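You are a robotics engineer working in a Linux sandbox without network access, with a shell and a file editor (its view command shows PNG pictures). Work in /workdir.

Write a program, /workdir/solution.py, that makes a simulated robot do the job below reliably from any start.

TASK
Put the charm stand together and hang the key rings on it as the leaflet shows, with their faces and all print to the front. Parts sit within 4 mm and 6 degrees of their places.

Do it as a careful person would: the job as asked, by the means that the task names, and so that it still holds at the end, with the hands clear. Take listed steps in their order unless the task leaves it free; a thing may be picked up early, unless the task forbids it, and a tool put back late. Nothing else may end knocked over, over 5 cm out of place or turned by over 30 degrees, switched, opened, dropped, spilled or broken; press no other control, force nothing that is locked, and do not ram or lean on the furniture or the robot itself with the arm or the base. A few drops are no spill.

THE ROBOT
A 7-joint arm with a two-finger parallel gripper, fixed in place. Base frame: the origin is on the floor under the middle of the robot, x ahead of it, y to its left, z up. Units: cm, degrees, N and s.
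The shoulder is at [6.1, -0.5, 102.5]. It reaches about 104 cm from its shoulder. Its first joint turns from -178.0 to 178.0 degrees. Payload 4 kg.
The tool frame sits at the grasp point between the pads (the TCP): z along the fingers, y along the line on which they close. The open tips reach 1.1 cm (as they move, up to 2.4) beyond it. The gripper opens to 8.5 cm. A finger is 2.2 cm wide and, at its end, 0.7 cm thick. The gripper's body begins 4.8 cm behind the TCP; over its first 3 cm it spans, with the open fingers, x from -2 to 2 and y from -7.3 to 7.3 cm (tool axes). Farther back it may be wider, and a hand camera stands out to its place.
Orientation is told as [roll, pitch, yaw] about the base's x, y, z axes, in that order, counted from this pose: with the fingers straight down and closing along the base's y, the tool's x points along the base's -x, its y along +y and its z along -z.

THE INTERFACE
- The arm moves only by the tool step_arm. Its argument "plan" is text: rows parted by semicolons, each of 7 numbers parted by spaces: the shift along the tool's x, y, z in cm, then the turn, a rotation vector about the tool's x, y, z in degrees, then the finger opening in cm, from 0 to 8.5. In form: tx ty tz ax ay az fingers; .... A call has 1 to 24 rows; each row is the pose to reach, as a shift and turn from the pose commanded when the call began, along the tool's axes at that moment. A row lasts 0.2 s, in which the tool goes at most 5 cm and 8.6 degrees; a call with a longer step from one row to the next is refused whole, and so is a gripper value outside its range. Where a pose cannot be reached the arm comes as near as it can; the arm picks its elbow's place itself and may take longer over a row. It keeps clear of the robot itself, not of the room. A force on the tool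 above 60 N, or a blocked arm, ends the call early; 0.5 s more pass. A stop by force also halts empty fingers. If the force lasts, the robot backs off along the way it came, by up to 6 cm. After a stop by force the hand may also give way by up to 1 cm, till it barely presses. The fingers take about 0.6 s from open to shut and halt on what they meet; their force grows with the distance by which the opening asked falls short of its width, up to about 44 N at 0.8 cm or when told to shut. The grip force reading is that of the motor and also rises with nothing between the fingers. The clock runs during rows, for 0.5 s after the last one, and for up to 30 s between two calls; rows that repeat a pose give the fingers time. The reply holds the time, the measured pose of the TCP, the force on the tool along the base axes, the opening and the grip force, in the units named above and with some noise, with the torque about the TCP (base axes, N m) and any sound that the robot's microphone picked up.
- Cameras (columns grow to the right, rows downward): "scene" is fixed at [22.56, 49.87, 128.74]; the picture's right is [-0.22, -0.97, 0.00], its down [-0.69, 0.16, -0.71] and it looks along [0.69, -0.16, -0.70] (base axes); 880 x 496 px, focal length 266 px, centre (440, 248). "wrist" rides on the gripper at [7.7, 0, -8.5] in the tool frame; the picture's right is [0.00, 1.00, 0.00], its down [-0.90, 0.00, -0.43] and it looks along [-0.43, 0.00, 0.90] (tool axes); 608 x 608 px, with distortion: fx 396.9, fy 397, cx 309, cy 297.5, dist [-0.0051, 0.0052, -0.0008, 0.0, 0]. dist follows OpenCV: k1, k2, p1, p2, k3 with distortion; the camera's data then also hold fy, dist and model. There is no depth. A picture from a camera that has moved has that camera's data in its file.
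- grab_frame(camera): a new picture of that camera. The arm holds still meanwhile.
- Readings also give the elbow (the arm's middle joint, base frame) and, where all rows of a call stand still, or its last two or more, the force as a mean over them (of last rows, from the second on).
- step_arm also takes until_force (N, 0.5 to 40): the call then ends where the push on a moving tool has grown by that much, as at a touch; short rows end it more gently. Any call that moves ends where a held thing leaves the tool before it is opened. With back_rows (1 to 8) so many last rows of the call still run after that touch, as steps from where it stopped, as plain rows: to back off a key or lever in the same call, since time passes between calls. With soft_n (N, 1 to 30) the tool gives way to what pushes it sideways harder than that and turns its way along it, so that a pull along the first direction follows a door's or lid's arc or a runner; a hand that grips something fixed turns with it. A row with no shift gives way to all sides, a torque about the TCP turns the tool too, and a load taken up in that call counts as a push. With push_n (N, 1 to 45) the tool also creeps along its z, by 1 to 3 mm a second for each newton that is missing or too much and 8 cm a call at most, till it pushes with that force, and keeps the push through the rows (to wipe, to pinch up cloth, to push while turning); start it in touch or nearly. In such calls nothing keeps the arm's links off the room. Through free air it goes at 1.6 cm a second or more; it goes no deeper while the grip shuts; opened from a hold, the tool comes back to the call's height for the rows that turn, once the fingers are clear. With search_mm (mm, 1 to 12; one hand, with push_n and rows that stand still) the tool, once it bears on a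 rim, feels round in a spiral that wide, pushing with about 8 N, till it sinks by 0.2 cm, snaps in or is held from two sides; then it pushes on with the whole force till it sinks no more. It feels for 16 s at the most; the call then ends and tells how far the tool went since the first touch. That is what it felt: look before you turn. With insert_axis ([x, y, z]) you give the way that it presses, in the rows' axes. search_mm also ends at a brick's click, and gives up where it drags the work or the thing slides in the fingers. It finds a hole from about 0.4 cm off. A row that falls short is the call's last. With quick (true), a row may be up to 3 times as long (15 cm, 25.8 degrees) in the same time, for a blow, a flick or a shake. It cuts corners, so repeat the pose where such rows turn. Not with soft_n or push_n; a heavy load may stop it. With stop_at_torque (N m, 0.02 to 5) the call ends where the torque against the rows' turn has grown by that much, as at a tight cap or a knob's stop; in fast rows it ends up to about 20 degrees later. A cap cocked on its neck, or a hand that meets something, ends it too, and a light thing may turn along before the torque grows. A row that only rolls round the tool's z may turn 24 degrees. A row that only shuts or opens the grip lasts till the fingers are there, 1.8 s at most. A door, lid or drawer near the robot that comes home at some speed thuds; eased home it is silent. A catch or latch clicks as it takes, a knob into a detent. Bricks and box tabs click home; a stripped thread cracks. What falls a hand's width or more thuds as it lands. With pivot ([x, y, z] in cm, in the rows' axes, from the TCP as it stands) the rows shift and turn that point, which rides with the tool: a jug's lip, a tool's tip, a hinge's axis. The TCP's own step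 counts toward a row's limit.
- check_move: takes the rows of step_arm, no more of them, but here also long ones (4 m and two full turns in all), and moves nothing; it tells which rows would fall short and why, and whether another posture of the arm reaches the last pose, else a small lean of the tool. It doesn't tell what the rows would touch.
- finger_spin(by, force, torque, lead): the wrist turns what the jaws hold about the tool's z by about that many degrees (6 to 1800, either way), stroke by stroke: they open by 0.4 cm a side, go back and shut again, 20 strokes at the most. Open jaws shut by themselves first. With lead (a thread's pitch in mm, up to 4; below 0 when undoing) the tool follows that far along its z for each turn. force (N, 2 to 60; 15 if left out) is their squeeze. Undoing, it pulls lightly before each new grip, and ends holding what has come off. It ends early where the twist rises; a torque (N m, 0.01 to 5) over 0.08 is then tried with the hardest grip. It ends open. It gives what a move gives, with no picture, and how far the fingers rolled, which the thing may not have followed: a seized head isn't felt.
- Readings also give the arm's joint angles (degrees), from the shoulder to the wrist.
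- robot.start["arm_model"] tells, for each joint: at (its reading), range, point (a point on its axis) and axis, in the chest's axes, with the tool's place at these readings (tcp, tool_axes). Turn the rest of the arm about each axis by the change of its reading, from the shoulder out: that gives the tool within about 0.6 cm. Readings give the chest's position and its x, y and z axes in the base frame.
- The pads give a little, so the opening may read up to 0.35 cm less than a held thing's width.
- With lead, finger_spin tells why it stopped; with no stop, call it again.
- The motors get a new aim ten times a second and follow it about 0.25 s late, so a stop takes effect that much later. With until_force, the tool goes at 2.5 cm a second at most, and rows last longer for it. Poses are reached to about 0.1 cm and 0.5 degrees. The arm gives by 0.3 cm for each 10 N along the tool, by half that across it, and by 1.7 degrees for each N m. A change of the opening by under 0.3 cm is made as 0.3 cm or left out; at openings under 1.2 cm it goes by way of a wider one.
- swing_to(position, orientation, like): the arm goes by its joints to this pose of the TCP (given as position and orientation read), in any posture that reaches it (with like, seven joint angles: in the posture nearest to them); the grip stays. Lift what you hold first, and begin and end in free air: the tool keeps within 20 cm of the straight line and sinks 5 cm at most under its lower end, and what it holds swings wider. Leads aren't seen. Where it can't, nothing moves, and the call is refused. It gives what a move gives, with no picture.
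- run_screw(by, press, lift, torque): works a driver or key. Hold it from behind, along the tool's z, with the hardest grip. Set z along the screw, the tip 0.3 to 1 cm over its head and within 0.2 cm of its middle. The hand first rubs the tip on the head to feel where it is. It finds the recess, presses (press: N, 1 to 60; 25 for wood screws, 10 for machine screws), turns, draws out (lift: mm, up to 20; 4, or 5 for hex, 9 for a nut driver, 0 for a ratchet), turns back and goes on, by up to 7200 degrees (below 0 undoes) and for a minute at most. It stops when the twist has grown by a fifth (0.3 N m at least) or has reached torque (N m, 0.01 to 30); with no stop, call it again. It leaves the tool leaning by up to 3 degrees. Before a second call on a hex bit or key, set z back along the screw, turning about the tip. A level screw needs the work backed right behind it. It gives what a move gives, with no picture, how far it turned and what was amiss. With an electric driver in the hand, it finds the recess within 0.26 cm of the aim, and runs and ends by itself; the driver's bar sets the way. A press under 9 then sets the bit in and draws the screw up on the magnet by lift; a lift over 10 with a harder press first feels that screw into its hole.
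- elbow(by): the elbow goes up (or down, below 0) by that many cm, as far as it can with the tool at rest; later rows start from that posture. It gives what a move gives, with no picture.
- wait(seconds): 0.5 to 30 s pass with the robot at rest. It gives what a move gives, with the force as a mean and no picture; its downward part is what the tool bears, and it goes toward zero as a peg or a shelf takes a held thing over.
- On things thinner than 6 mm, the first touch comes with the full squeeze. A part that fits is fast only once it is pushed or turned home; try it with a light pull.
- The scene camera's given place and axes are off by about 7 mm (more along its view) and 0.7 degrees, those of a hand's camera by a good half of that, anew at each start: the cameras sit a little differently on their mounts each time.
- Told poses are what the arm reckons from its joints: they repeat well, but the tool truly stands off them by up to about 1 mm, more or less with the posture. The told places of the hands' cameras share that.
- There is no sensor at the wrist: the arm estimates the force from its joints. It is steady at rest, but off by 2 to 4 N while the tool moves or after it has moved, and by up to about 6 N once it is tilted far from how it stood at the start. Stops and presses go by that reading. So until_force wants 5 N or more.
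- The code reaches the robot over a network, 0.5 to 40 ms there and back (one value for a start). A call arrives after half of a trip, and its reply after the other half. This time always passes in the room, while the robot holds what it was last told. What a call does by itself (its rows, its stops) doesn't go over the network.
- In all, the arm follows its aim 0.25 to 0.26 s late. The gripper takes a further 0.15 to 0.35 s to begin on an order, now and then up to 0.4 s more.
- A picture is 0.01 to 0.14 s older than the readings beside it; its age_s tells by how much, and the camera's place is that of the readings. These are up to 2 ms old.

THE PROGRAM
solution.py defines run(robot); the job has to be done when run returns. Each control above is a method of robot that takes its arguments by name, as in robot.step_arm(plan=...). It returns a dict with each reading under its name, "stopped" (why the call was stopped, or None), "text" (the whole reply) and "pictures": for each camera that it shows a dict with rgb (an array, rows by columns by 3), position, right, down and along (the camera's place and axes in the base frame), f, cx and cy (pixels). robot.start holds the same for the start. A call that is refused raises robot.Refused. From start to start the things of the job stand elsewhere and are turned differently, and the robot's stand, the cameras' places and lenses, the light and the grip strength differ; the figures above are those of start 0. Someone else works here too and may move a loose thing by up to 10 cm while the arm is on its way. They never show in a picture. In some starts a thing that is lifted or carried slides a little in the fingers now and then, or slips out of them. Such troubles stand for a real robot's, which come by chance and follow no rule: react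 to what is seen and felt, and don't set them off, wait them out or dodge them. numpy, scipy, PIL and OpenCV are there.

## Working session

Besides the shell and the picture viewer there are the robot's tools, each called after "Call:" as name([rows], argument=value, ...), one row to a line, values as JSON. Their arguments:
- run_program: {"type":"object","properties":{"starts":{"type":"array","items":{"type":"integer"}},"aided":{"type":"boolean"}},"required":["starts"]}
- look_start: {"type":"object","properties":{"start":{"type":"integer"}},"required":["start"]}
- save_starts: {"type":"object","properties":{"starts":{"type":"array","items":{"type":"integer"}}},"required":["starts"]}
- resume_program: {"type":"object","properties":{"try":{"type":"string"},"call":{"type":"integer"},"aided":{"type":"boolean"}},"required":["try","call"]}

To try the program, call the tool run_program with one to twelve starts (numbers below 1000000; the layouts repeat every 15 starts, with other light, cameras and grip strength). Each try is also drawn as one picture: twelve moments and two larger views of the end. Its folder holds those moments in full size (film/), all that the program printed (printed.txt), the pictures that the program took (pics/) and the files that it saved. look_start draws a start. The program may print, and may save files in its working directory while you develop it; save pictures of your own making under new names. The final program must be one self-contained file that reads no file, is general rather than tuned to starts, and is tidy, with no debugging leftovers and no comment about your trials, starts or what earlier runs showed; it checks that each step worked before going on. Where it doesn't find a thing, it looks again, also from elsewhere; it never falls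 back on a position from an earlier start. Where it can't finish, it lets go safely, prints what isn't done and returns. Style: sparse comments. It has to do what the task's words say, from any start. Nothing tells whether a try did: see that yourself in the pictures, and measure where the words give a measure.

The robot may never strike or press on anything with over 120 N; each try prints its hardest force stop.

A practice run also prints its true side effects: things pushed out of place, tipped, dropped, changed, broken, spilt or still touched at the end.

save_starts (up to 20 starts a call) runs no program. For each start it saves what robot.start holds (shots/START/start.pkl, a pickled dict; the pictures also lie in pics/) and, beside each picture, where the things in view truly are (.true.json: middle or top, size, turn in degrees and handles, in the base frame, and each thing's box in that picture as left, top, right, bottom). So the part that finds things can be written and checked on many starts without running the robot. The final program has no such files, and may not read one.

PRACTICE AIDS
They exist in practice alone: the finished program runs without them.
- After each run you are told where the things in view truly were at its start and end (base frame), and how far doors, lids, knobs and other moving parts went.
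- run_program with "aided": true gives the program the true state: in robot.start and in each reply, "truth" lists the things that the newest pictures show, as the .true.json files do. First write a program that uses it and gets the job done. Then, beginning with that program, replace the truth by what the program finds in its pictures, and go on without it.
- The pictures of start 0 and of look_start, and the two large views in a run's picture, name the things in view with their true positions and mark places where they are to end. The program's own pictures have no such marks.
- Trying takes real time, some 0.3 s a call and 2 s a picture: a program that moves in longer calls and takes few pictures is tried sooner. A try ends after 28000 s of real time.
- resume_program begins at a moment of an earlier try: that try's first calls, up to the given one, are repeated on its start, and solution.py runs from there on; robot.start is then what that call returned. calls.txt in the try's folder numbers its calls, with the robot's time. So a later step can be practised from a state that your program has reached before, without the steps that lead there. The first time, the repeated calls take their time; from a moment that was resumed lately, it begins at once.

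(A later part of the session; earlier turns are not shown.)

```bash
cd /workdir; ls -la dev dev/src runs; wc -l dev/src/*
```

```text
dev:
total 324
drwxr-xr-x 3 agent agent 4096 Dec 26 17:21 .
drwxr-xr-x 7 agent agent 4096 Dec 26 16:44 ..
-rw-r--r-- 1 agent agent  481 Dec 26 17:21 build.py
-rw-r--r-- 1 agent agent 9644 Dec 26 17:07 c2_old.py
-rw-r--r-- 1 agent agent 2217 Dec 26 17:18 devtail.py
-rw-r--r-- 1 agent agent  256 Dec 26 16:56 leaf0.npy
-rw-r--r-- 1 agent agent  256 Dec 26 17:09 leaflet0.npy
-rw-r--r-- 1 agent agent  256 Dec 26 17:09 leaflet1.npy
-rw-r--r-- 1 agent agent  256 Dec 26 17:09 leaflet10.npy
-rw-r--r-- 1 agent agent  256 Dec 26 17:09 leaflet11.npy
-rw-r--r-- 1 agent agent  256 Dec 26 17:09 leaflet12.npy
-rw-r--r-- 1 agent agent  256 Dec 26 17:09 leaflet13.npy
-rw-r--r-- 1 agent agent  256 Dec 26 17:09 leaflet14.npy
-rw-r--r-- 1 agent agent  256 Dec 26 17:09 leaflet2.npy
-rw-r--r-- 1 agent agent  256 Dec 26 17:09 leaflet3.npy
-rw-r--r-- 1 agent agent  256 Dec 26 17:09 leaflet4.npy
-rw-r--r-- 1 agent agent  256 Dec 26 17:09 leaflet5.npy
-rw-r--r-- 1 agent agent  256 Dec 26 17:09 leaflet6.npy
-rw-r--r-- 1 agent agent  256 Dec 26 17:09 leaflet7.npy
-rw-r--r-- 1 agent agent  256 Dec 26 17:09 leaflet8.npy
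-rw-r--r-- 1 agent agent  256 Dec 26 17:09 leaflet9.npy
-rw-r--r-- 1 agent agent 2001 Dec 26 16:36 lib0.py
-rw-r--r-- 1 agent agent 4644 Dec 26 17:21 m1.py
-rw-r--r-- 1 agent agent  401 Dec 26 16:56 m10.py
-rw-r--r-- 1 agent agent  994 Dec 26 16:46 m2.py
-rw-r--r-- 1 agent agent  801 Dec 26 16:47 m3.py
-rw-r--r-- 1 agent agent 1699 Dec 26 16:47 m4.py
-rw-r--r-- 1 agent agent  659 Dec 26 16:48 m5.py
-rw-r--r-- 1 agent agent  342 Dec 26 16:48 m6.py
-rw-r--r-- 1 agent agent  932 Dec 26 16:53 m7.py
-rw-r--r-- 1 agent agent  740 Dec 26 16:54 m8.py
-rw-r--r-- 1 agent agent 1277 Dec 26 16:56 m9.py
-rw-r--r-- 1 agent agent 1291 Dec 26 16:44 meas0.py
-rw-r--r-- 1 agent agent  516 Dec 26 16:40 mont.py
-rw-r--r-- 1 agent agent  256 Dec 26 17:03 mount0.npy
-rw-r--r-- 1 agent agent  256 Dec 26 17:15 mount0_fine.npy
-rw-r--r-- 1 agent agent  256 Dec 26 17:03 mount1.npy
-rw-r--r-- 1 agent agent  256 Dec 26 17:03 mount10.npy
-rw-r--r-- 1 agent agent  256 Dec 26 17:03 mount11.npy
-rw-r--r-- 1 agent agent  256 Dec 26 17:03 mount12.npy
-rw-r--r-- 1 agent agent  256 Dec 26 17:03 mount13.npy
-rw-r--r-- 1 agent agent  256 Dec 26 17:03 mount14.npy
-rw-r--r-- 1 agent agent  256 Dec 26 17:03 mount2.npy
-rw-r--r-- 1 agent agent  256 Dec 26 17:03 mount3.npy
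-rw-r--r-- 1 agent agent  256 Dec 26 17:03 mount4.npy
-rw-r--r-- 1 agent agent  256 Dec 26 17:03 mount5.npy
-rw-r--r-- 1 agent agent  256 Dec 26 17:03 mount6.npy
-rw-r--r-- 1 agent agent  256 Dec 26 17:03 mount7.npy
-rw-r--r-- 1 agent agent  256 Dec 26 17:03 mount8.npy
-rw-r--r-- 1 agent agent  256 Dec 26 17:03 mount9.npy
drwxr-xr-x 2 agent agent 4096 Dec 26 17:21 src
-rw-r--r-- 1 agent agent  941 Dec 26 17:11 t1.py
-rw-r--r-- 1 agent agent  673 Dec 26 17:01 t2.py
-rw-r--r-- 1 agent agent 1275 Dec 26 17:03 t3.py
-rw-r--r-- 1 agent agent  842 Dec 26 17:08 t4.py
-rw-r--r-- 1 agent agent 1026 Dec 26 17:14 t5.py
-rw-r--r-- 1 agent agent  807 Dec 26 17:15 t6.py
-rw-r--r-- 1 agent agent 1484 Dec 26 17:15 t7.py
-rw-r--r-- 1 agent agent  260 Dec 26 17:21 t8.py
-rw-r--r-- 1 agent agent 3642 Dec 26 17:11 world0.pkl
-rw-r--r-- 1 agent agent 3642 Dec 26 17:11 world1.pkl
-rw-r--r-- 1 agent agent 3642 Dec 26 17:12 world10.pkl
-rw-r--r-- 1 agent agent 3642 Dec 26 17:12 world11.pkl
-rw-r--r-- 1 agent agent 3642 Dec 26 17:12 world12.pkl
-rw-r--r-- 1 agent agent 3642 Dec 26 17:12 world13.pkl
-rw-r--r-- 1 agent agent 3642 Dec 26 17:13 world14.pkl
-rw-r--r-- 1 agent agent 3642 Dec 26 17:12 world2.pkl
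-rw-r--r-- 1 agent agent 3642 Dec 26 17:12 world3.pkl
-rw-r--r-- 1 agent agent 3642 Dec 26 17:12 world4.pkl
-rw-r--r-- 1 agent agent 3642 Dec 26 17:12 world5.pkl
-rw-r--r-- 1 agent agent 3642 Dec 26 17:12 world6.pkl
-rw-r--r-- 1 agent agent 3642 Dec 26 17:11 world7.pkl
-rw-r--r-- 1 agent agent 3642 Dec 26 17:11 world8.pkl
-rw-r--r-- 1 agent agent 3642 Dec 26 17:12 world9.pkl
-rw-r--r-- 1 agent agent 1080 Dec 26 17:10 x1.py
-rw-r--r-- 1 agent agent 1284 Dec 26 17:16 x2.py
-rw-r--r-- 1 agent agent  659 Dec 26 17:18 x3.py
-rw-r--r-- 1 agent agent  843 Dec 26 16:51 x_survey.py

dev/src:
total 64
drwxr-xr-x 2 agent agent 4096 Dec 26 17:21 .
drwxr-xr-x 3 agent agent 4096 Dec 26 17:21 ..
-rw-r--r-- 1 agent agent 4237 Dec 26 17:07 a_geom.py
-rw-r--r-- 1 agent agent 7403 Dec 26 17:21 b_shapes.py
-rw-r--r-- 1 agent agent 7071 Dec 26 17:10 c2_find.py
-rw-r--r-- 1 agent agent 6879 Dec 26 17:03 c_view.py
-rw-r--r-- 1 agent agent 6778 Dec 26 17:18 d_arm.py
-rw-r--r-- 1 agent agent 3921 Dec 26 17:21 e2_ways.py
-rw-r--r-- 1 agent agent 3795 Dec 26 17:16 e_world.py
-rw-r--r-- 1 agent agent 5037 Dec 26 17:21 f_job.py

runs:
total 100
drwxr-xr-x 25 agent agent 4096 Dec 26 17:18 .
drwxr-xr-x  7 agent agent 4096 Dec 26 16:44 ..
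drwxr-xr-x  4 agent agent 4096 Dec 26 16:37 002_start0
drwxr-xr-x  3 agent agent 4096 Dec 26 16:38 003_start3
drwxr-xr-x  4 agent agent 4096 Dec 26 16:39 004_start0
drwxr-xr-x  4 agent agent 4096 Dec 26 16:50 005_start0
drwxr-xr-x  4 agent agent 4096 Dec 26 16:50 005_start1
drwxr-xr-x  4 agent agent 4096 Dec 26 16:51 006_start10
drwxr-xr-x  4 agent agent 4096 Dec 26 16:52 006_start11
drwxr-xr-x  4 agent agent 4096 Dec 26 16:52 006_start12
drwxr-xr-x  4 agent agent 4096 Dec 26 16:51 006_start13
drwxr-xr-x  4 agent agent 4096 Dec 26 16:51 006_start2
drwxr-xr-x  4 agent agent 4096 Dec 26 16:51 006_start3
drwxr-xr-x  4 agent agent 4096 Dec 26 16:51 006_start4
drwxr-xr-x  4 agent agent 4096 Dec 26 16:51 006_start5
drwxr-xr-x  4 agent agent 4096 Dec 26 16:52 006_start6
drwxr-xr-x  4 agent agent 4096 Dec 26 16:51 006_start7
drwxr-xr-x  4 agent agent 4096 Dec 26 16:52 006_start8
drwxr-xr-x  4 agent agent 4096 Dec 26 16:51 006_start9
drwxr-xr-x  4 agent agent 4096 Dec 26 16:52 007_start14
drwxr-xr-x  4 agent agent 4096 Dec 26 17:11 008_start0
drwxr-xr-x  4 agent agent 4096 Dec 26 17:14 009_start0
drwxr-xr-x  4 agent agent 4096 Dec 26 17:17 010_start0
drwxr-xr-x  3 agent agent 4096 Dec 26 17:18 011_start0
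drwxr-xr-x  4 agent agent 4096 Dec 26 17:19 012_start0
  145 dev/src/a_geom.py
  182 dev/src/b_shapes.py
  140 dev/src/c2_find.py
  148 dev/src/c_view.py
  153 dev/src/d_arm.py
   82 dev/src/e2_ways.py
  103 dev/src/e_world.py
  104 dev/src/f_job.py
 1057 total
```

```bash
cd /workdir; cat dev/src/a_geom.py dev/src/b_shapes.py
```

```text
"""Builds the charm stand of the leaflet and hangs the key rings on it. Units: cm, degrees, N."""
import heapq
import itertools

import cv2
import numpy as np
from scipy import fft, ndimage
from scipy.spatial.transform import Rotation

X, Y, Z = np.eye(3)
TABLE = 74.0


class Trouble(Exception):
    """A step that can't be done."""


# ---------------------------------------------------------------- frames

def turn(vector):
    return cv2.Rodrigues(np.radians(np.asarray(vector, float)))[0]


def turn_of(R):
    return Rotation.from_matrix(R[:3, :3]).as_rotvec(degrees=True)


def frame(p=(0, 0, 0), R=None):
    T = np.eye(4)
    T[:3, 3] = p
    if R is not None:
        T[:3, :3] = R
    return T


def shift(x=0.0, y=0.0, z=0.0):
    return frame((x, y, z))


def flat(x, y, yaw, z=TABLE):
    return frame((x, y, z), turn(Z * yaw))


def nudge(d):
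    return frame(d[:3], turn(d[3:6]))


def inv(T):
    return frame(-T[:3, :3].T @ T[:3, 3], T[:3, :3].T)


def carry(T, P):
    return np.asarray(P, float) @ T[:3, :3].T + T[:3, 3]


def gap(A, B):
    """Shift and turn from A to B, in A's axes."""
    D = inv(A) @ B
    return np.r_[D[:3, 3], turn_of(D)]


def yaw_of(T):
    return np.degrees(np.arctan2(T[1, 0], T[0, 0]))


def wrap(a):
    return (a + 180.0) % 360.0 - 180.0


def norm(v):
    return np.linalg.norm(v, axis=-1)


def heading(a):
    return np.array([np.cos(np.radians(a)), np.sin(np.radians(a)), 0.0])


# ---------------------------------------------------------------- shapes

class Shape:
    """Edge samples for fitting to pictures, and boxes for hiding and for clearance."""

    def __init__(self, pitch=0.3, on_hand=False):
        self.pitch, self.on_hand = pitch, on_hand
        self.P, self.T, self.D = (np.zeros((0, 3)) for _ in range(3))
        self.edge = np.zeros(0, int)
        self.boxes = np.zeros((0, 2, 3))

    def samples(self, P, T, dark=0.0):
        self.edge = np.r_[self.edge, np.full(len(P), self.edge[-1] + 1 if len(self.edge) else 0)]
        self.P = np.r_[self.P, P]
        self.T = np.r_[self.T, T + 0 * P]
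        self.D = np.r_[self.D, dark + 0 * P]
        return self

    def line(self, a, b, dark=0.0):
        a, b = np.array(a, float), np.array(b, float)
        n = max(3, int(norm(b - a) / self.pitch))
        t = (np.arange(n) + 1.0) / (n + 1)
        return self.samples(a + t[:, None] * (b - a), (b - a) / norm(b - a), dark)

    def rect(self, x, y, z, dark=False):
        c = np.array([(x[0], y[0], z), (x[1], y[0], z), (x[1], y[1], z), (x[0], y[1], z)], float)
        for a, b in zip(c, np.roll(c, -1, 0)):
            self.line(a, b, np.cross(Z, b - a) / norm(b - a) * dark)
        return self

    def circle(self, centre, r, u=X, v=Y, dark=False):
        a = np.linspace(0, 2 * np.pi, max(12, int(2 * np.pi * r / self.pitch)), endpoint=False)[:, None]
        out = np.cos(a) * u + np.sin(a) * v
        return self.samples(centre + r * out, np.cos(a) * v - np.sin(a) * u, -out * dark)

    def prism(self, outline, u, v, w, half):
        c = np.array([a * u + b * v for a, b in outline])
        for a, b in zip(c, np.roll(c, -1, 0)):
            self.line(a - w * half, b - w * half).line(a + w * half, b + w * half)
            self.line(a - w * half, a + w * half)
        return self

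    def box(self, x, y, z):
        lo_hi = np.sort(np.array([x, y, z], float), axis=1).T
        self.boxes = np.r_[self.boxes, [[lo_hi.mean(0), (lo_hi[1] - lo_hi[0]) / 2]]]
        return self

    def slab(self, x, y, top):
        self.rect((-x, x), (-y, y), top).box((-x, x), (-y, y), (0, top))
        return self


def blocked(eye, P, T, boxes, grow=-0.02):
    """Which points the boxes (in frame T) hide from the eye."""
    Ti = inv(T)
    o = carry(Ti, eye)
    d = carry(Ti, P) - o
    d = np.where(np.abs(d) < 1e-9, 1e-9, d)[:, None]
    a = (boxes[:, 0] - boxes[:, 1] - grow - o) / d
    b = (boxes[:, 0] + boxes[:, 1] + grow - o) / d
    near, far = np.minimum(a, b).max(2), np.maximum(a, b).min(2)
    return ((near < far) & (near < 1) & (far > 0)).any(1)


def box_distance(P, T, boxes):
    q = np.abs(carry(inv(T), P)[..., None, :] - boxes[:, 0]) - boxes[:, 1]
    return (norm(np.maximum(q, 0)) + np.minimum(q.max(-1), 0)).min(-1)


# ---------------------------------------------------------------- the kit
# Each part has x to the right, y to the back and z up from its foot.

BASE_TOP, SLOT_X, SLOT_Y, RECESS, TAG_SLOT_Y = 2.4, 11.2, 3.0, (6.2, -5.5), -6.6
TAB, STEP_TOP, PANEL_TOP, NOTCH = 1.9, 13.1, 21.9, 1.5
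NOTCHES = ((-3.0, STEP_TOP), (1.0, PANEL_TOP), (3.6, PANEL_TOP))
RAIL_TOP, HEADER_TOP, PEGS, PEG_Z = 3.2, 7.8, (-7.5, -2.5, 2.5, 7.5), 2.2
HALF = 0.45
RING_Z, RING_R, HANG, CHARM_WIDTH = 4.55, 1.22, 0.87, 3.85
TAG_DEPTH, RECESS_DEPTH = 1.5, 0.5
TAG_TOP, DISH_TOP, DISH_R, HOLDER_TOP = 4.2, 2.2, 2.6, 1.5
LEAFLET_REST = frame(Z * (TABLE + 0.55), turn(X * -30))
RACK_SLOTS = [(x, y) for y in (-3.0, 3.0) for x in (-9.3, -3.1, 3.1, 9.3)]


def notch(middle, rim, floor):
    return [(middle - 0.48, rim), (middle - 0.48, floor), (middle + 0.48, floor), (middle + 0.48, rim)]


def base_shape():
    s = Shape().slab(13.5, 8.5, BASE_TOP)
    for side in (-1, 1):
        s.rect(side * SLOT_X + np.array([-0.48, 0.48]), (SLOT_Y - 3.52, SLOT_Y + 3.52), BASE_TOP, dark=True)
        s.circle((side * RECESS[0], RECESS[1], BASE_TOP), 2.15, dark=True)
    return s.rect((-2.55, 2.55), (TAG_SLOT_Y - 0.18, TAG_SLOT_Y + 0.18), BASE_TOP, dark=True)


def panel_shape():
    low, mid, high = (notch(y, top, top - NOTCH) for y, top in NOTCHES)
    outline = [(-5.2, TAB), (-5.2, STEP_TOP), *low, (-0.8, STEP_TOP), (-0.8, PANEL_TOP), *mid, *high,
               (5.2, PANEL_TOP), (5.2, TAB)]
    s = Shape(0.25).prism(outline, Y, Z, X, HALF)
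    for (y0, z0), (y1, z1) in zip(outline, outline[1:]):
        if z0 == z1:
            s.box((-HALF, HALF), (y0, y1), (TAB, z0))
    return s.box((-HALF, HALF), (-3.5, 3.5), (0, TAB + 1))


def board_shape(top):
    outline = [(-13, 0), *notch(-SLOT_X, 0, NOTCH), *notch(SLOT_X, 0, NOTCH), (13, 0)]
    s = Shape(0.25).prism(outline + [(13, top), (-13, top)], X, Z, Y, HALF)
    for (x0, z0), (x1, z1) in zip(outline, outline[1:]):
        if z0 == z1:
            s.box((x0, x1), (-HALF, HALF), (z0, top))
    return s


def rail_shape():
    s = board_shape(RAIL_TOP)
    for x in PEGS:
        s.box((x - 0.25, x + 0.25), (-3.15, -HALF), (PEG_Z - 0.3, PEG_Z + 0.3))
    return s


def rack_shape():
    s = Shape().slab(12.5, 4.5, HOLDER_TOP)
    for x, y in RACK_SLOTS:
        s.rect((x - 2.1, x + 2.1), (y - 0.51, y + 0.51), HOLDER_TOP, dark=True)
    return s


def tag_shape():
    s = Shape(0.2).prism([(-2.5, 0), (2.5, 0), (2.5, TAG_TOP), (-2.5, TAG_TOP)], X, Z, Y, 0.15)
    return s.box((-2.5, 2.5), (-0.15, 0.15), (0, TAG_TOP))


def dish_shape():
    s = Shape(0.25).circle(Z * DISH_TOP, DISH_R).circle(Z * DISH_TOP, 2.27)
    for x, y in ((2.6, 1.0), (2.3, 1.8), (1.8, 2.3), (1.0, 2.6)):
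        s.box((-x, x), (-y, y), (0, DISH_TOP - 0.05))
    return s


def charm_shape():
    s = Shape(0.15).circle(Z * RING_Z, RING_R, X, Z)
    return s.box((-1.95, 1.95), (-0.4, 0.4), (0, 3.2)).box((-1.3, 1.3), (-0.1, 0.1), (3.2, 5.8))


def leaflet_shape():
    s = Shape(0.6).line((-21, 0, 0), (21, 0, 0))
    for x in (-21, 21):
        s.line((x, 0, 0), (x, 0, 20))
    for z in (0.9, 13.9):
        s.line((-20.1, 0, z), (20.1, 0, z))
    return s.box((-21, 21), (0.05, 12), (0, 29.7))


def group(members):
    """One shape made of several (shape, frame), all squarely set to it."""
    s = Shape()
    for shape, T in members:
        for e in np.unique(shape.edge):
            i = shape.edge == e
            s.samples(carry(T, shape.P[i]), shape.T[i] @ T[:3, :3].T, shape.D[i] @ T[:3, :3].T)
        s.boxes = np.r_[s.boxes, np.stack([carry(T, shape.boxes[:, 0]), shape.boxes[:, 1] @ np.abs(T[:3, :3].T)], 1)]
    return s


BASE, PANEL, RAIL, HEADER, RACK = base_shape(), panel_shape(), rail_shape(), board_shape(HEADER_TOP), rack_shape()
TAG, DISH, CHARM, LEAFLET = tag_shape(), dish_shape(), charm_shape(), leaflet_shape()
PANEL_BLOCK, TAG_BLOCK = Shape().slab(6.5, 5.0, 2.4), Shape(0.2).slab(3.5, 1.8, HOLDER_TOP)
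BOARD_BLOCK = Shape().box((-3.5, 3.5), (-8, 8), (0, 1.6))
POT = Shape(0.25).circle(Z * 3.1, 1.7).box((-1.7, 1.7), (-1.0, 1.0), (0, 3.05)).box((-1.0, 1.0), (-1.7, 1.7), (0, 3.05))
PANEL_SEATS = [shift(-3.8, 0, 0.5), shift(3.8, 0, 0.5)]
BOARD_SEATS = [shift(0, y, 0.5) for y in (-6.0, 0.0, 6.0)]
TAG_SEAT = shift(z=0.4)

# Where the leaflet puts the parts, in the base's frame.
PANEL_PLACES = [shift(side * SLOT_X, SLOT_Y, BASE_TOP - TAB) for side in (-1, 1)]
BOARD_PLACES = [shift(0, SLOT_Y + y, BASE_TOP - TAB + top - 2 * NOTCH) for y, top in NOTCHES]
DISH_PLACES = {'pink': shift(-RECESS[0], RECESS[1], BASE_TOP - RECESS_DEPTH),
               'green': shift(RECESS[0], RECESS[1], BASE_TOP - RECESS_DEPTH)}
TAG_PLACE = shift(0, TAG_SLOT_Y, BASE_TOP - TAG_DEPTH)
CHARM_PLACES = [(colour, rail @ shift(x, -1.7, PEG_Z - HANG - RING_Z))
                for rail, row in zip(BOARD_PLACES, (('orange', 'green') * 2, ('blue', 'yellow') * 2))
                for x, colour in zip(PEGS, row)]


# ---------------------------------------------------------------- the hand

PIXEL_ORIGIN = -0.5


def tip_reach(width):
    """How far the finger tips stand beyond the TCP."""
    return np.sqrt(5.75 ** 2 - (width / 2 - 0.57) ** 2) - 3.3


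def finger_balls(width):
    h, e = width / 2, tip_reach(width)
    a = 0.8 * (1 - width / 8.5)
    inner, outer = (h + 0.75, e - 4.45), (h + 2.45, e - 5.1)
    knuckle = (3.06 + 3.15 * np.cos(a) + 0.38 * np.sin(a), -8.35 + 3.15 * np.sin(a) - 0.38 * np.cos(a))
    rods = [((h + 0.36, e - 0.36), (h + 0.7, e - 3.4), 0.36, 0.7, 1.1, 6), (inner, outer, 0.7, 0.6, 1.5, 3),
            ((1.32, -7.75), inner, 0.65, 0.65, 2.0, 6), (outer, knuckle, 0.6, 0.75, 2.0, 6),
            (knuckle, (3.06, -8.35), 0.75, 0.9, 1.5, 3)]
    balls = []
    for p, q, r0, r1, half, count in rods:
        for t in np.linspace(0, 1, count):
            (y, z), r = np.add(p, t * np.subtract(q, p)), r0 + t * (r1 - r0)
            balls += [(x, side * y, z, r) for x in (r - half, 0, half - r) for side in (-1, 1)]
    return np.array(balls)


def body_balls():
    balls = [(0, y, -6.6, 1.9) for y in (-1.5, 0, 1.5)]
    balls += [(x, y, -5.3, 0.55) for x in (-1.2, 1.2) for y in np.linspace(-1.6, 1.6, 5)]
    balls += [(0, 0, -z, 3.9) for z in np.arange(10.5, 32, 2.5)]
    balls += [(2.6 * np.cos(a), 2.6 * np.sin(a), -9.2, 1.3) for a in np.arange(0, 6.2, np.pi / 4)]
    balls += [(8.2, 0, -9.6, 2.0), (6.0, 0, -11.0, 1.0)]
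    balls += [(-4.9, y, z, 1.4) for y in (-0.7, 0.7) for z in (-9.1, -10.8)]
    balls += [(5.7, y, -15.2, 1.8) for y in (-3.4, -1.1, 1.1, 3.4)]
    return np.array(balls)


BODY_BALLS, PAD_BALLS = body_balls(), 36


def hand_balls(width):
    """The hand as spheres (x, y, z, radius) in the tool's frame."""
    return np.r_[finger_balls(width), BODY_BALLS]


def hand_mask(view):
    mask = np.zeros(view.rgb.shape[:2], np.uint8)
    balls = hand_balls(view.width)
    balls = balls[(balls[:, 2] > -10) & (balls[:, 0] < 5)]
    Q = carry(inv(view.cam) @ view.tool, balls[:, :3])
    for q, uv, r in zip(Q, view.pixels(Q), balls[:, 3]):
        if q[2] > 2:
            cv2.circle(mask, (int(uv[0]), int(uv[1])), int((r + 0.2) * view.f[0] / q[2]), 1, -1)
    return mask > 0


def pad_shape(width):
    s = Shape(0.15, on_hand=True)
    e = tip_reach(width)
    for y in (-width / 2, width / 2):
        s.line((0.9, y, e - 0.02), (-0.7, y, e - 0.02), -Z).line((-1.05, y, e - 0.4), (-1.05, y, e - 3.5), X)
    return s
```

```bash
cd /workdir; cat dev/src/c_view.py dev/src/c2_find.py
```

```text
# ---------------------------------------------------------------- pictures

DOWNWARD = np.diag([-1.0, 1.0, -1.0])


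def tool_frame(reading):
    R = Rotation.from_euler('xyz', reading['orientation'], degrees=True).as_matrix()
    return frame(reading['position'], R @ DOWNWARD)


class View:
    """A picture with its camera. `mount` is the camera's true frame within its told one."""

    def __init__(self, pic, tool, width, mount=None):
        u, _, vt = np.linalg.svd(np.array([pic['right'], pic['down'], pic['along']], float).T)
        self.told = frame(pic['position'], u @ vt)
        self.tool, self.width = tool, width
        self.f = np.array([pic['f'], pic.get('fy', pic['f'])])
        self.centre = np.array([pic['cx'], pic['cy']])
        self.dist = np.asarray(pic.get('dist', np.zeros(5)), float)
        self.rgb = np.ascontiguousarray(pic['rgb'][..., :3])
        self.smooth = cv2.GaussianBlur(self.rgb.astype(np.float32), (0, 0), 0.6)
        self.size = np.array(self.rgb.shape[1::-1])
        self.cast = np.ones(3, np.float32)
        self.remount(np.eye(4) if mount is None else mount)

    def remount(self, mount):
        self.mount = mount
        self.hand = hand_mask(self)

    @property
    def cam(self):
        return self.told @ self.mount

    @property
    def eye(self):
        return self.cam[:3, 3]

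    def pixels(self, Q):
        """Pixels of points given in the camera's frame."""
        z = np.maximum(Q[..., 2], 1e-3)
        x, y = np.clip(Q[..., 0] / z, -3, 3), np.clip(Q[..., 1] / z, -3, 3)
        k1, k2, p1, p2, k3 = self.dist[:5]
        r = np.minimum(x * x + y * y, 2.0)
        g = 1 + r * (k1 + r * (k2 + r * k3))
        uv = np.stack([x * g + 2 * p1 * x * y + p2 * (r + 2 * x * x),
                       y * g + p1 * (r + 2 * y * y) + 2 * p2 * x * y], -1)
        return uv * self.f + self.centre + PIXEL_ORIGIN

    def project(self, P):
        return self.pixels(carry(inv(self.cam), P))

    def rays(self, uv):
        uv = np.asarray(uv, float)
        Q = np.concatenate([(uv - self.centre) / self.f, np.ones(uv.shape[:-1] + (1,))], -1)
        for _ in range(2):
            Q[..., :2] += (uv - self.pixels(Q)) / self.f
        return Q @ self.cam[:3, :3].T

    def on_level(self, uv, z):
        d = self.rays(uv)
        return self.eye + d * (z - self.eye[2]) / np.minimum(d[..., 2:], -1e-3)

    def open_at(self, uv, margin=3):
        """Which pixels lie in the picture and off the hand."""
        inside = ((uv > margin) & (uv < self.size - 1 - margin)).all(-1)
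        ij = np.clip(np.rint(uv), 0, self.size - 1).astype(int)
        return inside & ~self.hand[ij[..., 1], ij[..., 0]]

    def sample(self, uv, image=None):
        image = self.smooth if image is None else image
        grid = uv.reshape(uv.shape[0], -1, 2).astype(np.float32)
        out = cv2.remap(image, grid[..., 0], grid[..., 1], cv2.INTER_LINEAR, borderMode=cv2.BORDER_REPLICATE)
        return out.reshape(uv.shape[:-1] + image.shape[2:])


def find_edges(view, shape, T, reach, others=()):
    """Looks across each visible edge sample for the picture's edge: indices, pixels, normals, weights."""
    P = carry(T, shape.P)
    uv = view.project(P)
    along = view.project(P + 0.05 * shape.T @ T[:3, :3].T) - uv
    step = norm(along) / 0.05 * shape.pitch
    ok = (view.open_at(uv) | shape.on_hand) & (step > 0.4)
    for U, boxes in [(T, shape.boxes), *others]:
        if len(boxes) and ok.any():
            ok[ok] = ~blocked(view.eye, P[ok], U, boxes)
    i = np.flatnonzero(ok)
    if not len(i):
        return i, np.zeros((0, 2)), np.zeros((0, 2)), np.zeros(0)
    uv, t = uv[i], along[i] / norm(along[i])[:, None]
    n = t[:, ::-1] * (-1, 1)
    s = np.arange(-reach - 2, reach + 2.01, 0.5)
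    grid = uv[:, None, None] + s[:, None, None] * n[:, None, None] + np.array([-1.0, 0, 1])[:, None] * t[:, None, None]
    colour = view.sample(grid).mean(2)
    slope = (colour[:, 2:] - colour[:, :-2]) / (40 + colour[:, 1:-1].mean(2, keepdims=True)) * 100
    light = slope.mean(2)
    strength = np.sqrt(light ** 2 + 4 * ((slope - light[..., None]) ** 2).mean(2))
    dark = np.sign(((view.project(P[i] + 0.05 * shape.D[i] @ T[:3, :3].T) - uv) * n).sum(1))
    strength[light * dark[:, None] > 0] = 0
    s = s[2:-2]
    a, b, c = strength[:, :-2], strength[:, 1:-1], strength[:, 2:]
    score = np.where((b >= a) & (b > c) & (b > 2.0), np.sqrt(b) / (1 + (s / (0.6 * reach)) ** 2), 0)
    k, row = score.argmax(1), np.arange(len(i))
    a, b, c = a[row, k], b[row, k], c[row, k]
    found = uv + n * (s[k] + 0.25 * (a - c) / np.minimum(a - 2 * b + c, -1e-6))[:, None]
    weight = (score[row, k] > 0) * (view.open_at(found) | shape.on_hand)
    weight = weight * np.minimum(b / 6, 1) * np.minimum(step[i] / 2.5, 1)

    # Parallel edges of the shape that nearly coincide in the picture can't be told apart.
    d = uv[:, None] - uv[None]
    across, lengthwise = np.abs((d * n[:, None]).sum(2)), np.abs((d * t[:, None]).sum(2))
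    twin = (across < 2.5) & (lengthwise < step[i][:, None]) & (np.abs(t @ t.T) > 0.9)
    twin &= shape.edge[i][:, None] != shape.edge[i]
    return i, found, n, weight * np.where(twin.any(1), 0.15, 1.0)


class Fit:
    """Fits parameters x so that shapes lie on the edges of pictures.

    `scene(x)` lists (view, shape, the shape's frame, the camera's frame, others that hide it).
    `spread` is how far each parameter is expected to lie from zero."""

    def __init__(self, scene, spread, reaches=(6, 4, 2.5, 2), start=None):
        spread = np.asarray(spread, float)
        self.x = np.zeros(len(spread)) if start is None else np.array(start, float)
        for reach in reaches:
            self.matches = [find_edges(v, s, v.cam @ inv(cam) @ T, reach, others)
                            for v, s, T, cam, others in scene(self.x)]
            weight = np.concatenate([m[3] for m in self.matches])
            r = self.misses(scene, self.x)
            J = np.stack([(self.misses(scene, self.x + 1e-3 * e) - r) * 1e3 for e in np.eye(len(spread))], 1)
            d = np.zeros(len(spread))
            for soft in np.geomspace(0.8, 0.22, 6) * reach:
                w = weight / (1 + ((r + J @ d) / soft) ** 2) ** 2
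                H = J.T @ (J * w[:, None]) + np.diag(1 / spread ** 2)
                d = -np.linalg.solve(H, J.T @ (w * r) + (self.x / spread ** 2))
            self.x = self.x + d
        self.miss = r + J @ d
        hit = (np.abs(self.miss) < 1.0) & (weight > 0)
        self.seen, self.hits = len(hit), int(hit.sum())
        self.share = self.hits / max(self.seen, 1)
        self.doubt = np.sqrt(np.diag(np.linalg.inv(H)))

    def misses(self, scene, x):
        return np.concatenate([((v.pixels(carry(inv(cam) @ T, s.P[i])) - found) * n).sum(1)
                               for (v, s, T, cam, _), (i, found, n, _) in zip(scene(x), self.matches)])


# ---------------------------------------------------------------- finding things

HUES = {'orange': (8, 32), 'yellow': (36, 62), 'green': (95, 158), 'teal': (158, 190), 'blue': (198, 235),
        'pink': (318, 353), 'red': (340, 368)}


def settle(views, shape, T, spread=(1, 1, 0.1, 0.01, 0.01, 4), reaches=(8, 6, 4, 2.5, 2), others=(), axes=None):
    """The frame near T in which the shape fits the pictures best, and that fit.

    `spread` counts along and about `axes`, by default the room's at T's origin."""
    axes = frame(T[:3, 3]) if axes is None else axes
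    within = inv(axes) @ T
    fit = Fit(lambda x: [(v, shape, axes @ nudge(x) @ within, v.cam, others) for v in views], spread, reaches)
    return axes @ nudge(fit.x) @ within, fit


def tinted(view, colour, least=0.4):
    """Where the picture has that strong colour."""
    h, s, v = cv2.split(cv2.cvtColor(view.smooth / 255 / view.cast, cv2.COLOR_RGB2HSV))
    lo, hi = HUES[colour]
    return (((h - lo) % 360 <= hi - lo) & (s > least) & (v > 0.08)).astype(np.float32)


class Plan:
    """Level maps of what pictures show, as seen from above."""

    def __init__(self, views, middle=(56, 18), radius=64, cell=0.3):
        self.views, self.cell = views, cell
        self.size = cv2.getOptimalDFTSize(int(2 * radius / cell))
        self.corner = np.array(middle[:2]) - cell * self.size / 2
        self.grid = self.corner + cell * np.moveaxis(np.mgrid[:self.size, :self.size], 0, -1)
        self.spectra = {}

    def mean(self, z, layer):
        """The mean over the pictures of `layer(view, pixels)` at that height."""
        total, count = 0, 0
        for v in self.views:
            uv = v.project(np.dstack([self.grid, np.full(self.grid.shape[:2], z)]))
            seen = cv2.erode(v.open_at(uv).astype(np.uint8), np.ones((3, 3)))
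            total, count = total + layer(v, uv) * seen, count + seen
        return total / np.maximum(count, 1)

    @staticmethod
    def grain(view, uv):
        """Edges as complex numbers: twice their normal's angle, with a length from 0 to 1."""
        c = np.log(view.sample(uv) + 12)
        c = 2.5 * c - 1.5 * c.mean(2, keepdims=True)
        g = (cv2.Scharr(c, -1, 0, 1) + 1j * cv2.Scharr(c, -1, 1, 0)) / 32
        return (g * g).mean(2) / ((np.abs(g) ** 2).mean(2) + 0.06 ** 2)

    def spectrum(self, z):
        if z not in self.spectra:
            self.spectra[z] = fft.fft2(self.mean(z, self.grain).astype(np.complex64))
        return self.spectra[z]

    def peaks(self, score, count, apart=2.0):
        score, out = score.copy(), []
        for _ in range(count):
            i = np.unravel_index(score.argmax(), score.shape)
            out.append((score[i], self.grid[i]))
            cv2.circle(score, (int(i[1]), int(i[0])), int(apart / self.cell), -9, -1)
        return out

    def guesses(self, shape, rest, yaws, count, where=1.0):
        """Likely frames of a shape that stands as in `rest`, but shifted and turned, by its upper edges."""
        P, T = carry(rest, shape.P), shape.T @ rest[:3, :3].T
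        top = (np.abs(T[:, 2]) < 0.1) & ~blocked(rest[:3, 3] + 1e4 * Z, P + 0.1 * Z, rest, shape.boxes, 0.02)
        P, T = P[top], T[top]
        spot = (P[:, 0] - rest[0, 3] + 1j * (P[:, 1] - rest[1, 3])) / self.cell
        sense = -(T[:, 0] + 1j * T[:, 1]) ** 2
        weight = 1 - 0.5 * (sense * sense.mean().conj()).real
        levels = np.round(P[:, 2] / 0.3) * 0.3
        found = []
        for yaw in yaws:
            spin, total = np.exp(1j * np.radians(yaw)), 0
            for z in np.unique(levels):
                at, kernel = spot[levels == z] * spin, np.zeros((self.size, self.size), np.complex64)
                np.add.at(kernel, (np.rint(at.real).astype(int), np.rint(at.imag).astype(int)),
                          (weight * sense)[levels == z] * spin ** 2)
                total = total + self.spectrum(z) * fft.fft2(kernel).conj()
            score = fft.ifft2(total).real / weight.sum() * where
            found += [(s, frame((*xy, rest[2, 3]), turn(Z * yaw) @ rest[:3, :3])) for s, xy in self.peaks(score, 3)]
        kept = []
        for s, T in sorted(found, key=lambda f: -f[0]):
            if len(kept) < count and all(norm(gap(T, U)[:3]) > 2 or norm(gap(T, U)[3:]) > 12 for U in kept):
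                kept.append(T)
        return kept


def best_fit(views, shape, guesses, least, others=()):
    """The frame that fits best among those near the guesses, or None."""
    fits = [settle(views, shape, T, reaches=(6, 4, 2.5), others=others) for T in guesses]
    fits = [(fit.share, T) for T, fit in fits if fit.seen > 0.2 * len(shape.P) and fit.share > least]
    return settle(views, shape, max(fits, key=lambda f: f[0])[1], others=others)[0] if fits else None


def both_ways(frames):
    return [T @ frame(R=turn(Z * a)) for T in frames for a in (0, 180)]


def lens_shift(views, pads, lens):
    """The shift of the camera from `lens` (its frame on the tool) that puts the pads on their edges."""
    light = [cv2.GaussianBlur(np.log(v.smooth.mean(2) + 20), (0, 0), 1.5) for v in views]
    slope = np.mean([np.clip(np.stack(np.gradient(m)[::-1], -1), -0.08, 0.08) for m in light], 0)
    span = np.arange(-1.4, 1.41, 0.07)
    shifts = np.stack(np.meshgrid(span, span, 1.3 * span[::2]), -1).reshape(-1, 1, 3)
    view, Q = views[0], carry(inv(lens), pads.P)
    along = view.pixels(carry(inv(lens), pads.P + 0.05 * pads.T)) - view.pixels(Q)
    n = along[:, ::-1] * (-1, 1) / norm(along)[:, None]
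    n *= -np.sign(((view.pixels(carry(inv(lens), pads.P + 0.05 * pads.D)) - view.pixels(Q)) * n).sum(1))[:, None]
    uv = view.pixels(Q - shifts).transpose(1, 0, 2)
    score = np.concatenate([(view.sample(part, slope) * n[:, None]).sum(2) for part in np.array_split(uv, 4, 1)], 1)
    return shifts[sum(score[pads.edge == e].mean(0) for e in np.unique(pads.edge)).argmax(), 0]


def calibrate(views):
    """Finds how the camera truly sits from the base and the open finger pads, or None if the base isn't seen.

    Gives the camera's frame within its told one and within the true tool frame."""
    pads = pad_shape(views[0].width)
    lens = LENS @ nudge(np.mean([gap(LENS, inv(v.tool) @ v.told) for v in views], 0))

    def scene(base, x):
        T = base @ nudge([x[9], x[10], x[11], 0, 0, x[12]])
        return [item for v in views for item in ((v, pads, v.told @ inv(lens) @ frame(x[6:9]), v.told @ nudge(x), ()),
                                                 (v, BASE, T, v.told @ nudge(x), ()))]

    start = np.r_[lens_shift(views, pads, lens), np.zeros(10)]
    for v in views:
        v.remount(nudge(start))
    spread = [0.6] * 3 + [0.5] * 3 + [0.02] * 3 + [1, 1, 0.1, 2]
    fits = [Fit(lambda x: scene(T, x), spread, (10, 8, 6, 4, 2.5, 2), start)
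            for T in both_ways(Plan(views).guesses(BASE, flat(0, 0, 0), range(0, 180, 2), 2))]
    fit = max(fits, key=lambda f: f.share)
    if fit.share < 0.65:
        return None
    for v in views:
        v.remount(nudge(fit.x))
    return nudge(fit.x), frame(-fit.x[6:9]) @ lens @ nudge(fit.x)
```

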